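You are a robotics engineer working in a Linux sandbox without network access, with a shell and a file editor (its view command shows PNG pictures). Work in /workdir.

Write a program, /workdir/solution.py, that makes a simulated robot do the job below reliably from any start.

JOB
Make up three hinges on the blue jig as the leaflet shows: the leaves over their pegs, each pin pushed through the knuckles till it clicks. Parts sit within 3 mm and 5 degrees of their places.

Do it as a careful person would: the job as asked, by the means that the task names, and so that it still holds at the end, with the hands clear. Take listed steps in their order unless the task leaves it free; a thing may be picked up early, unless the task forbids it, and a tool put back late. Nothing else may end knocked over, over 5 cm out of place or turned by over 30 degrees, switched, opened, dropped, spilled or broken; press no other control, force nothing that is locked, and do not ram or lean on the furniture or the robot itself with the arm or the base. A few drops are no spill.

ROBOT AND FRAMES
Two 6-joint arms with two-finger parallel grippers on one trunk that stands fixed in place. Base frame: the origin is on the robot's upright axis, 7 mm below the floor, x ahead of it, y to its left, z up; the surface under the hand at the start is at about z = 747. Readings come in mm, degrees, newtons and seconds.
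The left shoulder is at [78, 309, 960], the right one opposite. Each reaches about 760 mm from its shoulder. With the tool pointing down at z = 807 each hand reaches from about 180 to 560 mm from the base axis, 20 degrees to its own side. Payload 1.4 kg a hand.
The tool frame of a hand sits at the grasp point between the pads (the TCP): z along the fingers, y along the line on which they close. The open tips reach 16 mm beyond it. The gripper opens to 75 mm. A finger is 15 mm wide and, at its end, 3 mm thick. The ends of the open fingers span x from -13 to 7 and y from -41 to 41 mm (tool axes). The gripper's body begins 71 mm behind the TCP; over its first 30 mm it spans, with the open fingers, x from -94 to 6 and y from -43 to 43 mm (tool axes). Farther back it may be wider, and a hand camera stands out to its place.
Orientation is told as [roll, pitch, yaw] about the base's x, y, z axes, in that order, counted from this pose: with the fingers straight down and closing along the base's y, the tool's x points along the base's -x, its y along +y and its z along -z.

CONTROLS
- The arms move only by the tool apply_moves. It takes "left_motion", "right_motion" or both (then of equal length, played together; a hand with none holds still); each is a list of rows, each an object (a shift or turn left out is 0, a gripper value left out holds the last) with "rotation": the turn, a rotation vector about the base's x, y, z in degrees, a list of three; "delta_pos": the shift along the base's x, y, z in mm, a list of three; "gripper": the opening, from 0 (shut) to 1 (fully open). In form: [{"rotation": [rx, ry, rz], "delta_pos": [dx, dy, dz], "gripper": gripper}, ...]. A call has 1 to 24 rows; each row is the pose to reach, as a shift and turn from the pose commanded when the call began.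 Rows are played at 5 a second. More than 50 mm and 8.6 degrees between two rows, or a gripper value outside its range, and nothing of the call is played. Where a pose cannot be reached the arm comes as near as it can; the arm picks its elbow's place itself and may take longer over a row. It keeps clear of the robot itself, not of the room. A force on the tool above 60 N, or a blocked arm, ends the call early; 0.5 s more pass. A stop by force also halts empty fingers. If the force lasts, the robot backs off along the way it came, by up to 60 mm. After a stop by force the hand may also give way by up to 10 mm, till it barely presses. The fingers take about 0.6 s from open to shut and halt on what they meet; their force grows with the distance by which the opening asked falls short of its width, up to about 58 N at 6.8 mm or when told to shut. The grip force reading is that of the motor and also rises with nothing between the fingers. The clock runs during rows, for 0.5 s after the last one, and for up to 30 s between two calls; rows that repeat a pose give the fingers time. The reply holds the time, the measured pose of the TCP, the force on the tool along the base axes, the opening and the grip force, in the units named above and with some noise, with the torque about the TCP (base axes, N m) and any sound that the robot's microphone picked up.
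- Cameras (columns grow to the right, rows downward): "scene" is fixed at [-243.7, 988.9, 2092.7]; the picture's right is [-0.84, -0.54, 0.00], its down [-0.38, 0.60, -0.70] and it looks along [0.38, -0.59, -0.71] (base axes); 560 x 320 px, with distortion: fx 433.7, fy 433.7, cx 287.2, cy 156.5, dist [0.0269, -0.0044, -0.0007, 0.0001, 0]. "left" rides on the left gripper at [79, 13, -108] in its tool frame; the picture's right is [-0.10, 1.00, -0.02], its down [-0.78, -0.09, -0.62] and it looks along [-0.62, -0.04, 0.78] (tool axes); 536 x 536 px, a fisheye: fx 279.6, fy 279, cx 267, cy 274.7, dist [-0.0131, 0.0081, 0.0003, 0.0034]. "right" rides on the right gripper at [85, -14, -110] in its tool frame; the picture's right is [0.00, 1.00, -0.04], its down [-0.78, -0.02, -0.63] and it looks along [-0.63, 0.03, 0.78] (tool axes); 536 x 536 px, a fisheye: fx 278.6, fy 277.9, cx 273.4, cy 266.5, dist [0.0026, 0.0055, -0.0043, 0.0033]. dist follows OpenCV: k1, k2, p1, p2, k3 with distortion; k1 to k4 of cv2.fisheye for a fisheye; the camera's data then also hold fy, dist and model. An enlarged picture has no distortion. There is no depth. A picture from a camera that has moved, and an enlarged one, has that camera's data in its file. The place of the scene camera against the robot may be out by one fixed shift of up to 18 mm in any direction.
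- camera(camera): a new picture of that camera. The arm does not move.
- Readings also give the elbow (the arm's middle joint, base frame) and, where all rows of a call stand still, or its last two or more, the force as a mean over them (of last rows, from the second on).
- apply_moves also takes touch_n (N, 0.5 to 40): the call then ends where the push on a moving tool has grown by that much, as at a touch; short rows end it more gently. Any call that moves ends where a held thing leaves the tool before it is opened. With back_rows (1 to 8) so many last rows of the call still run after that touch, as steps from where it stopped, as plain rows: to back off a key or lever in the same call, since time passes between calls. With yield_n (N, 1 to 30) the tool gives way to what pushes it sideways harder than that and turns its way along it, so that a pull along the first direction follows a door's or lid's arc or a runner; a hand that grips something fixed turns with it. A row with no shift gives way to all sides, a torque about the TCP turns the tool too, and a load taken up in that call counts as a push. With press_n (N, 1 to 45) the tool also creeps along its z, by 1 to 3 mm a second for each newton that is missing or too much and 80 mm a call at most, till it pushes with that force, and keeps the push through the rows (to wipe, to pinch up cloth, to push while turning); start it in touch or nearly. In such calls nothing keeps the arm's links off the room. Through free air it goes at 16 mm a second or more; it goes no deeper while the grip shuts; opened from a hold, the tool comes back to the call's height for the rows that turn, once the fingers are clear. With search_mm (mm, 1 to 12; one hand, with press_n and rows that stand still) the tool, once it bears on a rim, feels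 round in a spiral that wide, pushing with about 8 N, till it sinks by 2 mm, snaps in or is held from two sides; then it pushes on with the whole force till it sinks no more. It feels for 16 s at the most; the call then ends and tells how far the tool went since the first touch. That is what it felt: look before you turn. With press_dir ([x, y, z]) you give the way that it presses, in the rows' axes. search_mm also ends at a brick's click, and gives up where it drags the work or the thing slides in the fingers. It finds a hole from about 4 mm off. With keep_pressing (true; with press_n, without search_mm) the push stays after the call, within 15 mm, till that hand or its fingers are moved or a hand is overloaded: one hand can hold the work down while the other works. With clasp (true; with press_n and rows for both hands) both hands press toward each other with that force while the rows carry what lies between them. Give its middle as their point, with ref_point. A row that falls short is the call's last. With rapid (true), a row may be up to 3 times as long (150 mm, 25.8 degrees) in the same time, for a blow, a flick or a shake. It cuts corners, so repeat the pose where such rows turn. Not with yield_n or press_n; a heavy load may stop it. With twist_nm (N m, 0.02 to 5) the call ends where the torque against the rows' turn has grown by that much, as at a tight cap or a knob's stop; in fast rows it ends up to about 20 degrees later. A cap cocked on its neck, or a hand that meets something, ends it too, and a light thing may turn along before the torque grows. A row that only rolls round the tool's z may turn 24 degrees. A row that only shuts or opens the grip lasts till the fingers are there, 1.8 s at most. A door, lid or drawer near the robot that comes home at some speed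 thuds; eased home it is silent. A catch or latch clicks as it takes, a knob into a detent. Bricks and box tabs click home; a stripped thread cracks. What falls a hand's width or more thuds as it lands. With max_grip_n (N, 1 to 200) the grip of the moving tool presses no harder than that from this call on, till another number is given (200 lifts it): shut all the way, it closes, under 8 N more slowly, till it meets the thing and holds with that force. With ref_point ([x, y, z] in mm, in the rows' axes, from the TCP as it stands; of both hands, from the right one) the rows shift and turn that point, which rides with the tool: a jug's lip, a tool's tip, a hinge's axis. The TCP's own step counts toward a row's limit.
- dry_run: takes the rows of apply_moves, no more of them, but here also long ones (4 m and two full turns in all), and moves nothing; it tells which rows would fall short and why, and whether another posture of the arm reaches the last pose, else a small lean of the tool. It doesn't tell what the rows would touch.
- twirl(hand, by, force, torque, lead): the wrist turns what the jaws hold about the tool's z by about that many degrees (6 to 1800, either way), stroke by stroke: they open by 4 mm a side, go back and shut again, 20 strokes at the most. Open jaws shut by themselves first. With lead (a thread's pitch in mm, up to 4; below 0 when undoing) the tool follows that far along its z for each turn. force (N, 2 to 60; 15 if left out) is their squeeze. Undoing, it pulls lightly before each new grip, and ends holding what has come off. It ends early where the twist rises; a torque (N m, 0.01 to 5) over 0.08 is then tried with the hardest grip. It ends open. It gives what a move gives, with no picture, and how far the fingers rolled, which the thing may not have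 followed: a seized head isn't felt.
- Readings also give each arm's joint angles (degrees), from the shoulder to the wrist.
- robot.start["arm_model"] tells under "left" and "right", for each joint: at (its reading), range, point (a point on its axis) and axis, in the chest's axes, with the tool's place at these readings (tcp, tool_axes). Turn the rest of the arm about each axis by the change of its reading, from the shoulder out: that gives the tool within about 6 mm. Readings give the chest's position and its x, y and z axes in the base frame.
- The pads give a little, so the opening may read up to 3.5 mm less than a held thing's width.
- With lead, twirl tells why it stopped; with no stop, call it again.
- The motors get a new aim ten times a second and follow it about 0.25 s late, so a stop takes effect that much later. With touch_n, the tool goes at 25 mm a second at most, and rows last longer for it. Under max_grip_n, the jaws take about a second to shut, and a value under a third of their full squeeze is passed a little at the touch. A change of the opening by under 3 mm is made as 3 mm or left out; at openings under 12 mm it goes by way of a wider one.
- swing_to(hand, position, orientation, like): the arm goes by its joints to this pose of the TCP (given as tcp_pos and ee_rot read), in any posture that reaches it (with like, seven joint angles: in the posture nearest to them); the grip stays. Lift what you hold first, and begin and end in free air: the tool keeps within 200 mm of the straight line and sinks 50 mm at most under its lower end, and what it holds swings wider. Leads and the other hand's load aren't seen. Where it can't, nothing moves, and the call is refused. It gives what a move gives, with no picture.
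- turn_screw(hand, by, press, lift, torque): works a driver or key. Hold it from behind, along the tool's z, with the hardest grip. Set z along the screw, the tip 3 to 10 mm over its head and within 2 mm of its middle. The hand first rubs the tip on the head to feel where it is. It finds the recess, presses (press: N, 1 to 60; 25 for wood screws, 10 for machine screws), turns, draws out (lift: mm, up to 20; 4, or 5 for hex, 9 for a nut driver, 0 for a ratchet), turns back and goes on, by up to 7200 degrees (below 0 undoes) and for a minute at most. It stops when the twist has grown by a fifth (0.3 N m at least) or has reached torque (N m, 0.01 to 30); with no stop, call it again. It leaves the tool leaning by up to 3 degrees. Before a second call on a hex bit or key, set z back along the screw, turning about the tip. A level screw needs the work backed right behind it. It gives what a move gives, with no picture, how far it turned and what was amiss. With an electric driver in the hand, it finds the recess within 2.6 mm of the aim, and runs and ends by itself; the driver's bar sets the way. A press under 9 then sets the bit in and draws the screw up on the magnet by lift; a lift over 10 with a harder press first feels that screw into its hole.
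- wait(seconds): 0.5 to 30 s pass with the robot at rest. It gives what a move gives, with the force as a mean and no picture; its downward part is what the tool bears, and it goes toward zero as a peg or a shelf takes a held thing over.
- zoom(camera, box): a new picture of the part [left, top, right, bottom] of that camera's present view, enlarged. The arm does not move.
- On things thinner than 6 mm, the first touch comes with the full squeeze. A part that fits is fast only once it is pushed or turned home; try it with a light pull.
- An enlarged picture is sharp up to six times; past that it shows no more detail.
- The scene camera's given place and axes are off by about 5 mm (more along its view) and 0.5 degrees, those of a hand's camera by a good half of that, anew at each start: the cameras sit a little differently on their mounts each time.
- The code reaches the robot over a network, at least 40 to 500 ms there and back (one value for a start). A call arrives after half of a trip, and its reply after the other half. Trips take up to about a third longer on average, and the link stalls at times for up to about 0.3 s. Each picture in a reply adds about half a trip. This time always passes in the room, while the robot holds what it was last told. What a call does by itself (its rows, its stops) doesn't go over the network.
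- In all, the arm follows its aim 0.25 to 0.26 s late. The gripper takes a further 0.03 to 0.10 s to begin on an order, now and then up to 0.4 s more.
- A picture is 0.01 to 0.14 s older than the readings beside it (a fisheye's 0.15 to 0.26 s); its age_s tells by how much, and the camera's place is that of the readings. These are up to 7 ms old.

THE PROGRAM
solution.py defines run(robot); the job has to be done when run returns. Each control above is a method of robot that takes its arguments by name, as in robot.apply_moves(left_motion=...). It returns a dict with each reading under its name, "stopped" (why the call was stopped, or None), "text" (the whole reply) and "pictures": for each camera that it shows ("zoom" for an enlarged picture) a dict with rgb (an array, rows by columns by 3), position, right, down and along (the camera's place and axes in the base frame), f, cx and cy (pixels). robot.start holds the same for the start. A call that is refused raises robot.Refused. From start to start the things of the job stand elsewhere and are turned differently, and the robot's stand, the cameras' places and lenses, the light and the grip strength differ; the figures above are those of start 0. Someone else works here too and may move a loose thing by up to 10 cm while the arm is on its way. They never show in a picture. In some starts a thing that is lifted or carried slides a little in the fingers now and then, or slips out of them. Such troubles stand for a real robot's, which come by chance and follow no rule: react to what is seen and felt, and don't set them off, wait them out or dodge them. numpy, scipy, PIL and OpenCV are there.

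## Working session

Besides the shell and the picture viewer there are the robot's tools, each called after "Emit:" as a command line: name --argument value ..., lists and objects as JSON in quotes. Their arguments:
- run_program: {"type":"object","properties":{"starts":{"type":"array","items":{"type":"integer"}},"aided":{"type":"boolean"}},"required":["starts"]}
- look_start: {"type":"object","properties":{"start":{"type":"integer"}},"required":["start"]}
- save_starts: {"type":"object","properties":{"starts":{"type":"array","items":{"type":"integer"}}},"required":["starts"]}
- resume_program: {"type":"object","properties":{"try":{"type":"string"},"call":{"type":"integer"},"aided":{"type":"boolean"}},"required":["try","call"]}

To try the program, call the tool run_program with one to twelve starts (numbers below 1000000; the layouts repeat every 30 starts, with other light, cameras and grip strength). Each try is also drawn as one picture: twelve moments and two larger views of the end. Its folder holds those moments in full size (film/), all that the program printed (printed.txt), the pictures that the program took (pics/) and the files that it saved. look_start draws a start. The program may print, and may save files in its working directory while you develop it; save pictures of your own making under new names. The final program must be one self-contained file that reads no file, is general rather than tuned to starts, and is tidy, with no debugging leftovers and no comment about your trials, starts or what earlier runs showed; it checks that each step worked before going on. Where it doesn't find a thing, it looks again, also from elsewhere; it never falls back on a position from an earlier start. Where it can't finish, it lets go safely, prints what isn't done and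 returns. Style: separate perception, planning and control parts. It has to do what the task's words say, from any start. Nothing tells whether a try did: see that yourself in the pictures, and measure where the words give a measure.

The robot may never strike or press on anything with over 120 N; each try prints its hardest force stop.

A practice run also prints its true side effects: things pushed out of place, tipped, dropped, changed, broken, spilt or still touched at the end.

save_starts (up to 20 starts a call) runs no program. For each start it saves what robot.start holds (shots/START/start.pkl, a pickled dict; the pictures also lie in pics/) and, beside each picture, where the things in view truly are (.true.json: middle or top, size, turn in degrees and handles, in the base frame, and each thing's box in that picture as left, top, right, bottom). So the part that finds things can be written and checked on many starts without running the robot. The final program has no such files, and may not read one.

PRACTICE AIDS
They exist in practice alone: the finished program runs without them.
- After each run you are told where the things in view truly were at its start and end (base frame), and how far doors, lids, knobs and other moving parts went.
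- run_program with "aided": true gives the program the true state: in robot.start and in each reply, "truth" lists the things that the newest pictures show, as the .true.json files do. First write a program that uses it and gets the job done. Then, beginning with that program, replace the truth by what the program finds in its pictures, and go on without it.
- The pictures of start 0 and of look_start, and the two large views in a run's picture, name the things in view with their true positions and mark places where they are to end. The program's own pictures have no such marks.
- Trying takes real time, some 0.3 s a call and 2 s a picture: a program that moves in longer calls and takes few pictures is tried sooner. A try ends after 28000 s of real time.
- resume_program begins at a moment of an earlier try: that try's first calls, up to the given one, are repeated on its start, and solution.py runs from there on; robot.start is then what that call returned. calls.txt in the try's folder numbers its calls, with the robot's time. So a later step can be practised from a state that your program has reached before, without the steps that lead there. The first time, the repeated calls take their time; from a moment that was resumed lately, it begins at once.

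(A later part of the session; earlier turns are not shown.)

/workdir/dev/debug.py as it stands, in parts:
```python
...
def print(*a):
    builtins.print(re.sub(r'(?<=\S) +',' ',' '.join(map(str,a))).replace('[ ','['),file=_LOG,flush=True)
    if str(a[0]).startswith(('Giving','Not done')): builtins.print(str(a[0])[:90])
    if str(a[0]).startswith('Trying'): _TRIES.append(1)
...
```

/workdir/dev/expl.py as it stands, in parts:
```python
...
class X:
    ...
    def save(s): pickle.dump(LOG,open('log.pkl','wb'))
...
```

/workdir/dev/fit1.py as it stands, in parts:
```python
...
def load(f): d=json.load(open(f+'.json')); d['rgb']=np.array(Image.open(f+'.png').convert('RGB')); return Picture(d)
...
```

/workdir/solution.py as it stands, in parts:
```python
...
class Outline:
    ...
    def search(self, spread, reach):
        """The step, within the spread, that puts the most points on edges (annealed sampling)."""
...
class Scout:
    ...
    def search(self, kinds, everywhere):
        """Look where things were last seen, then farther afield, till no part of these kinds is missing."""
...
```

View /tmp/last.png

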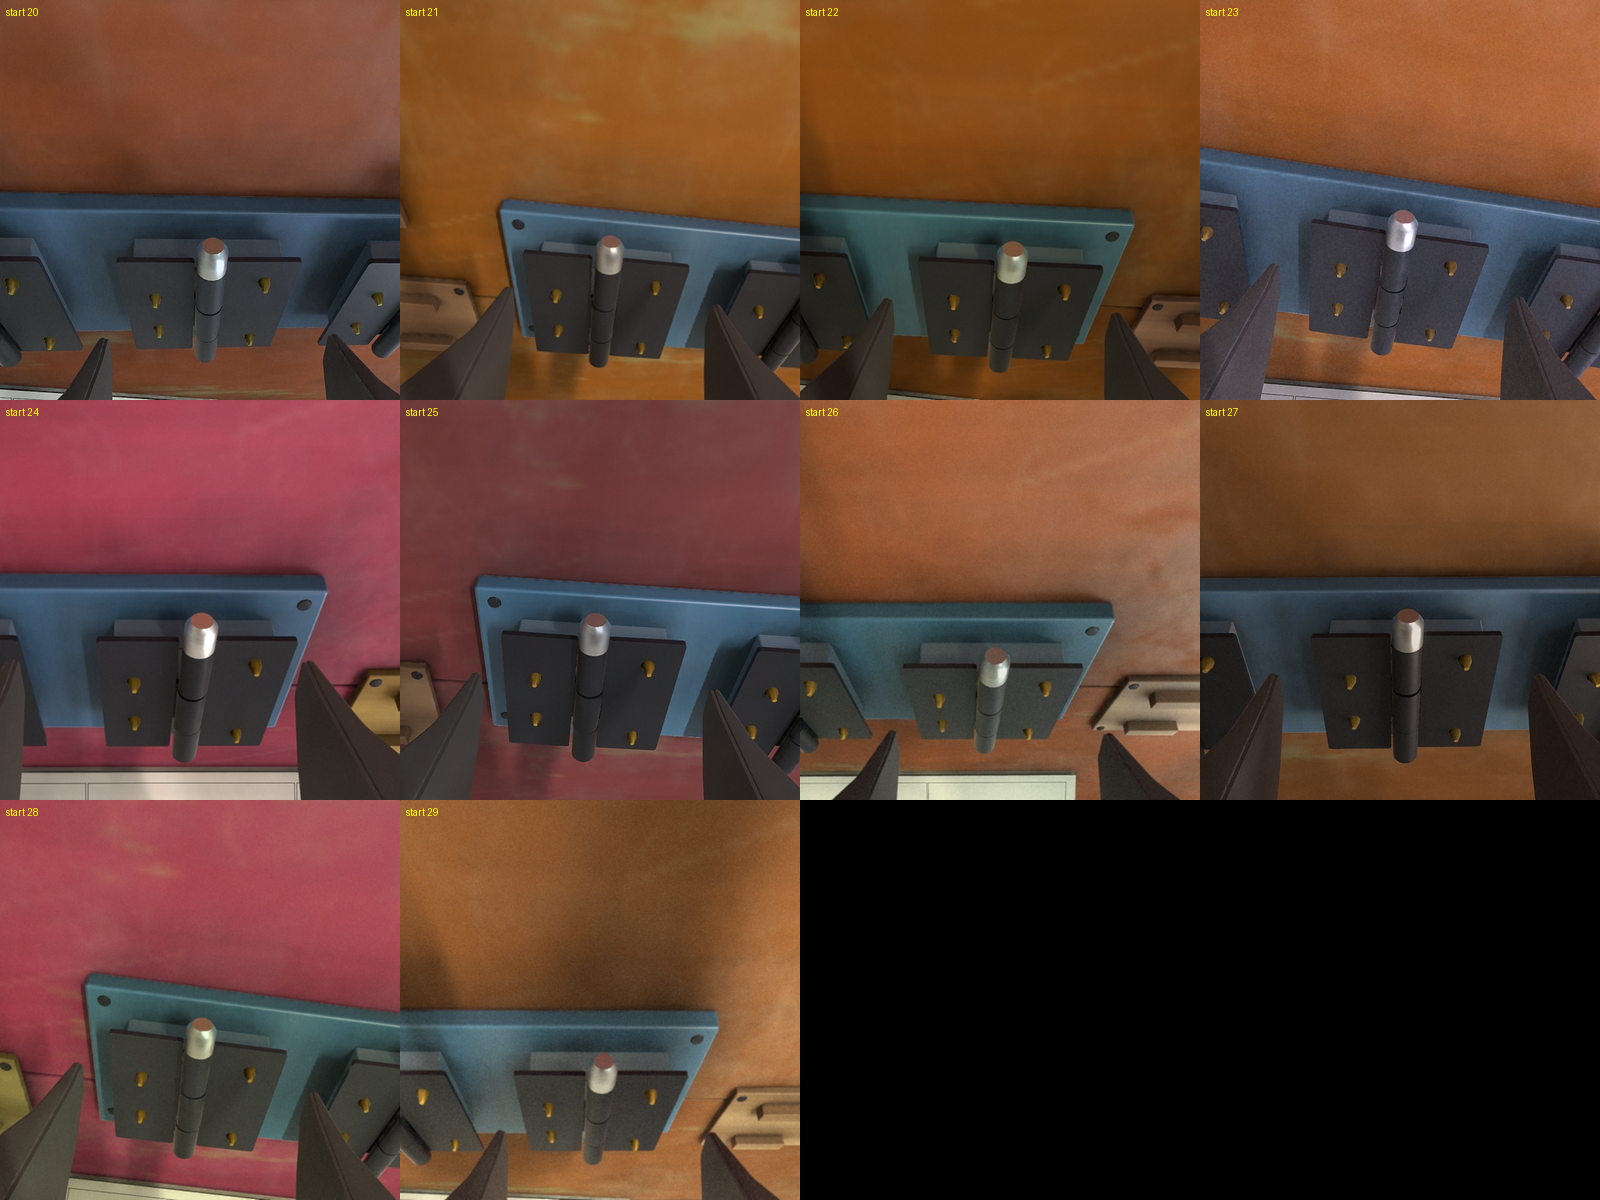

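View /tmp/last27.png

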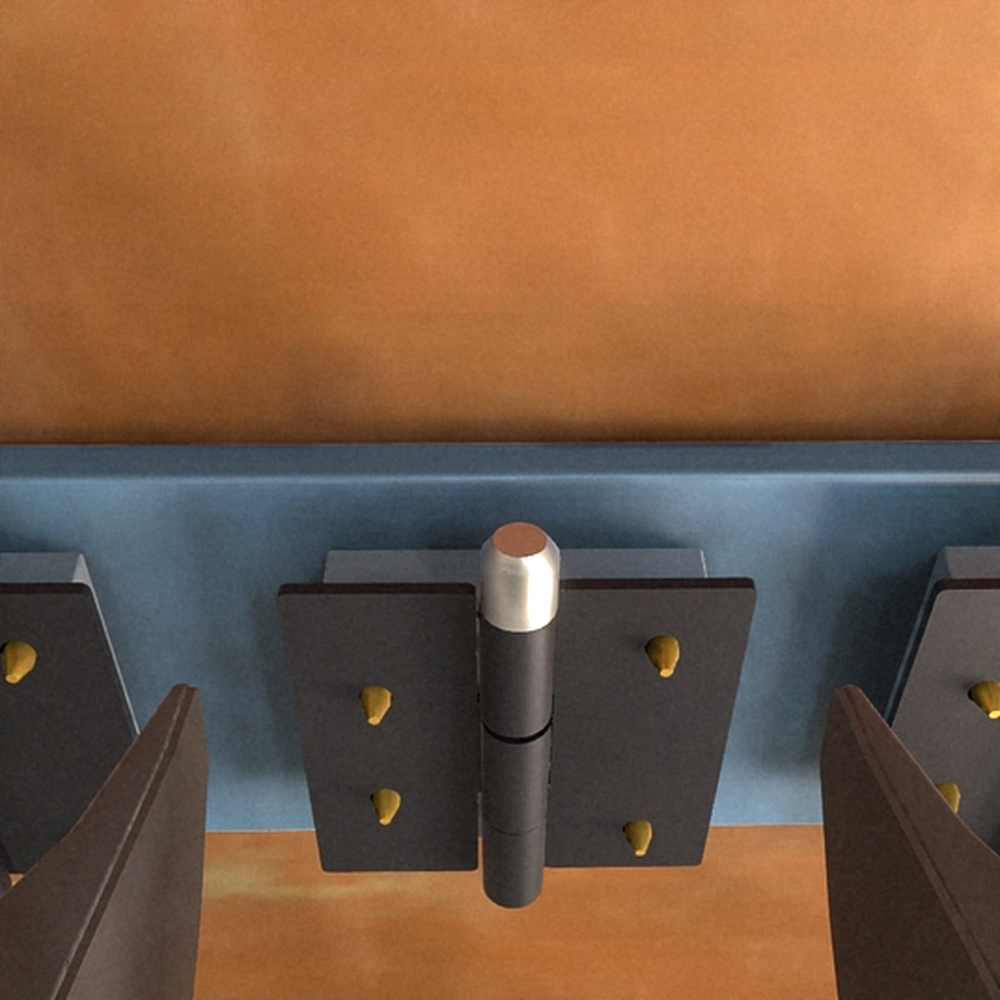

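```bash
cd /workdir && python - <<'E'
import glob,re,json
from PIL import Image,ImageDraw
num=lambda p:int(re.search(r'/(\d+)_[^/]*$',p).group(1))
ps=sorted(glob.glob('runs/023_start27/pics/*zoom*.png'),key=num)
after_push=[b for a,b in zip(ps,ps[1:]) if num(b)-num(a)>20][-3:]
M=Image.new('RGB',(1800,600))
for i,p in enumerate(after_push):
    try: pos=[round(v) for v in json.load(open(p[:-4]+'.json'))['position']]
    except Exception as e: pos=''
    print(p,pos)
    im=Image.open(p).convert('RGB').point(lambda v:min(255,int(v*1.6))).resize((600,600),Image.LANCZOS)
    ImageDraw.Draw(im).text((6,6),f'{num(p)} {pos}',fill='yellow'); M.paste(im,(600*i,0))
M.save('/tmp/pins27.png')
E
cmp solution.py runs/023_start27/solution.py && echo same file as tested
```

```text
runs/023_start27/pics/382_zoom.png [344, -27, 894]
runs/023_start27/pics/436_zoom.png [316, -224, 892]
runs/023_start27/pics/497_zoom.png [328, -124, 891]
same file as tested
```

View /tmp/pins27.png

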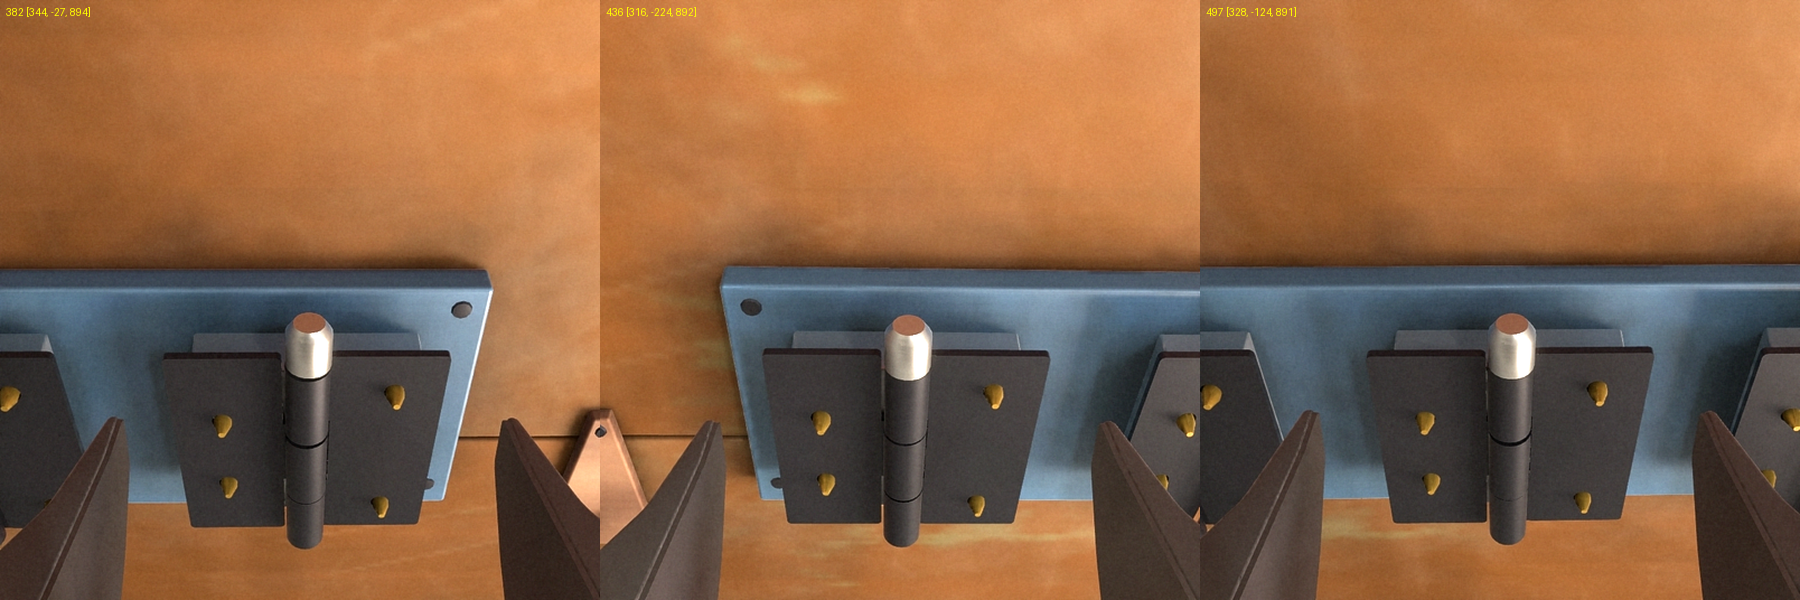

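```bash
cd /workdir && awk '$4!="apply_moves"{ if(run>18) print "zoom after push at call",$1,"time",$2,"run",run; run=0; next} {run++}' runs/023_start27/calls.txt; grep -h -B3 -A3 -m1 -E 'heard.*(snap|click)' runs/022_start92/dev.txt
cat > solution.py <<'E'
def run(robot):
    print([l for l in robot.start["text"].split("\n") if "heard" in l or l.startswith("time")])
E
```

```text
zoom after push at call 339 time 540.2 run 34
zoom after push at call 391 time 619.0 run 30
zoom after push at call 449 time 703.0 run 32
   push 7.4 [-5.7 -2. -1.6 -0.7 -0.4 0.1]
   push 7.3 [-1.9 -1.8 -1.5 -0.6 -0.3 -0.1]
   push 7.3 [2. -1.7 -1.9 -0.6 -0.3 -0.1]
      [316] ['heard: snap']
   push 7.3 [4.1 -2.1 -1.8 -0.7 0.1 -0. ]
   seated? 0.61 [0.2 -0.3 0.1 -0. -0. 0. ]
[275-321] 532s place_pin left j58 j58 j67 h71 h71 h19 h16 h14 h15 h9 h9 h10 h7 h8
```

Emit:
resume_program --try "023_start27" --call 334 --aided true

```text
start 27: the program ran to its end; ended at 531 s after 0 calls; force stops 0; side effects: hg pin1 is still touched; picture: runs/024_start27/film.png
truly, at the start (base frame, mm): two-knuckle leaf middle [496.0, -442.0, 750.0], turned 87.0 degrees; one-knuckle leaf middle [487.0, -364.0, 750.0], turned -85.0 degrees; two-knuckle leaf middle [574.0, 142.0, 750.0], turned -98.0 degrees; one-knuckle leaf middle [561.0, 59.0, 750.0], turned 75.0 degrees; two-knuckle leaf middle [588.0, 225.0, 750.0], turned -95.0 degrees; one-knuckle leaf middle [477.0, -512.0, 750.0], turned -98.0 degrees; hinge pin middle [384.0, -358.0, 750.0], turned -98.0 degrees; hinge pin middle [378.0, -400.0, 750.0], turned -98.0 degrees; hinge pin middle [372.0, -441.0, 750.0], turned -98.0 degrees
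truly, at the end (base frame, mm): two-knuckle leaf middle [474.0, -225.0, 761.0], turned -99.0 degrees; one-knuckle leaf middle [484.0, -157.0, 761.0], turned -98.0 degrees; two-knuckle leaf middle [488.0, -128.0, 761.0], turned -98.0 degrees; one-knuckle leaf middle [470.0, -254.0, 761.0], turned -98.0 degrees; two-knuckle leaf middle [503.0, -32.0, 761.0], turned -98.0 degrees; one-knuckle leaf middle [499.0, -61.0, 761.0], turned -98.0 degrees; hinge pin middle [384.0, -358.0, 750.0], turned -98.0 degrees; hinge pin middle [494.0, -45.0, 761.0], turned -98.0 degrees; hinge pin middle [372.0, -441.0, 750.0], turned -98.0 degrees; hinge leaflet middle [797.0, -146.0, 872.0], turned -98.0 degrees
['time: 530.8', 'heard: snap']
```

```bash
cd /workdir && cp dev/final_023.py solution.py && for d in runs/023_start*; do cmp solution.py $d/solution.py || echo DIFFERS $d; done; md5sum solution.py; wc -l solution.py; grep -n -i -E "#dbg|pickle|open\(|truth|debug" solution.py; python -B -c "import solution; print(solution.run)"; tail -16 solution.py
```

```text
0c748ddc84bfa78189b2d678f83ef3be  solution.py
1865 solution.py
<function run at 0x7f2490729120>
                action()


def run(robot):
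    fitter = Fitter(robot)
    try:
        fitter.survey()
        fitter.work()
    except Exception as error:  # whatever it is, the hands still have to let go and get clear
        print(f"Giving up: {error}")
    fitter.withdraw()
    for kind in STEPS:
        for station in fitter.bench.vacant(kind):
            print(f"Not done: the {kind} of the {station} hinge")
    for station, out in fitter.bench.proud.items():
        print(f"Not done: the pin of the {station} hinge sticks out by {out:.0f} mm")
```

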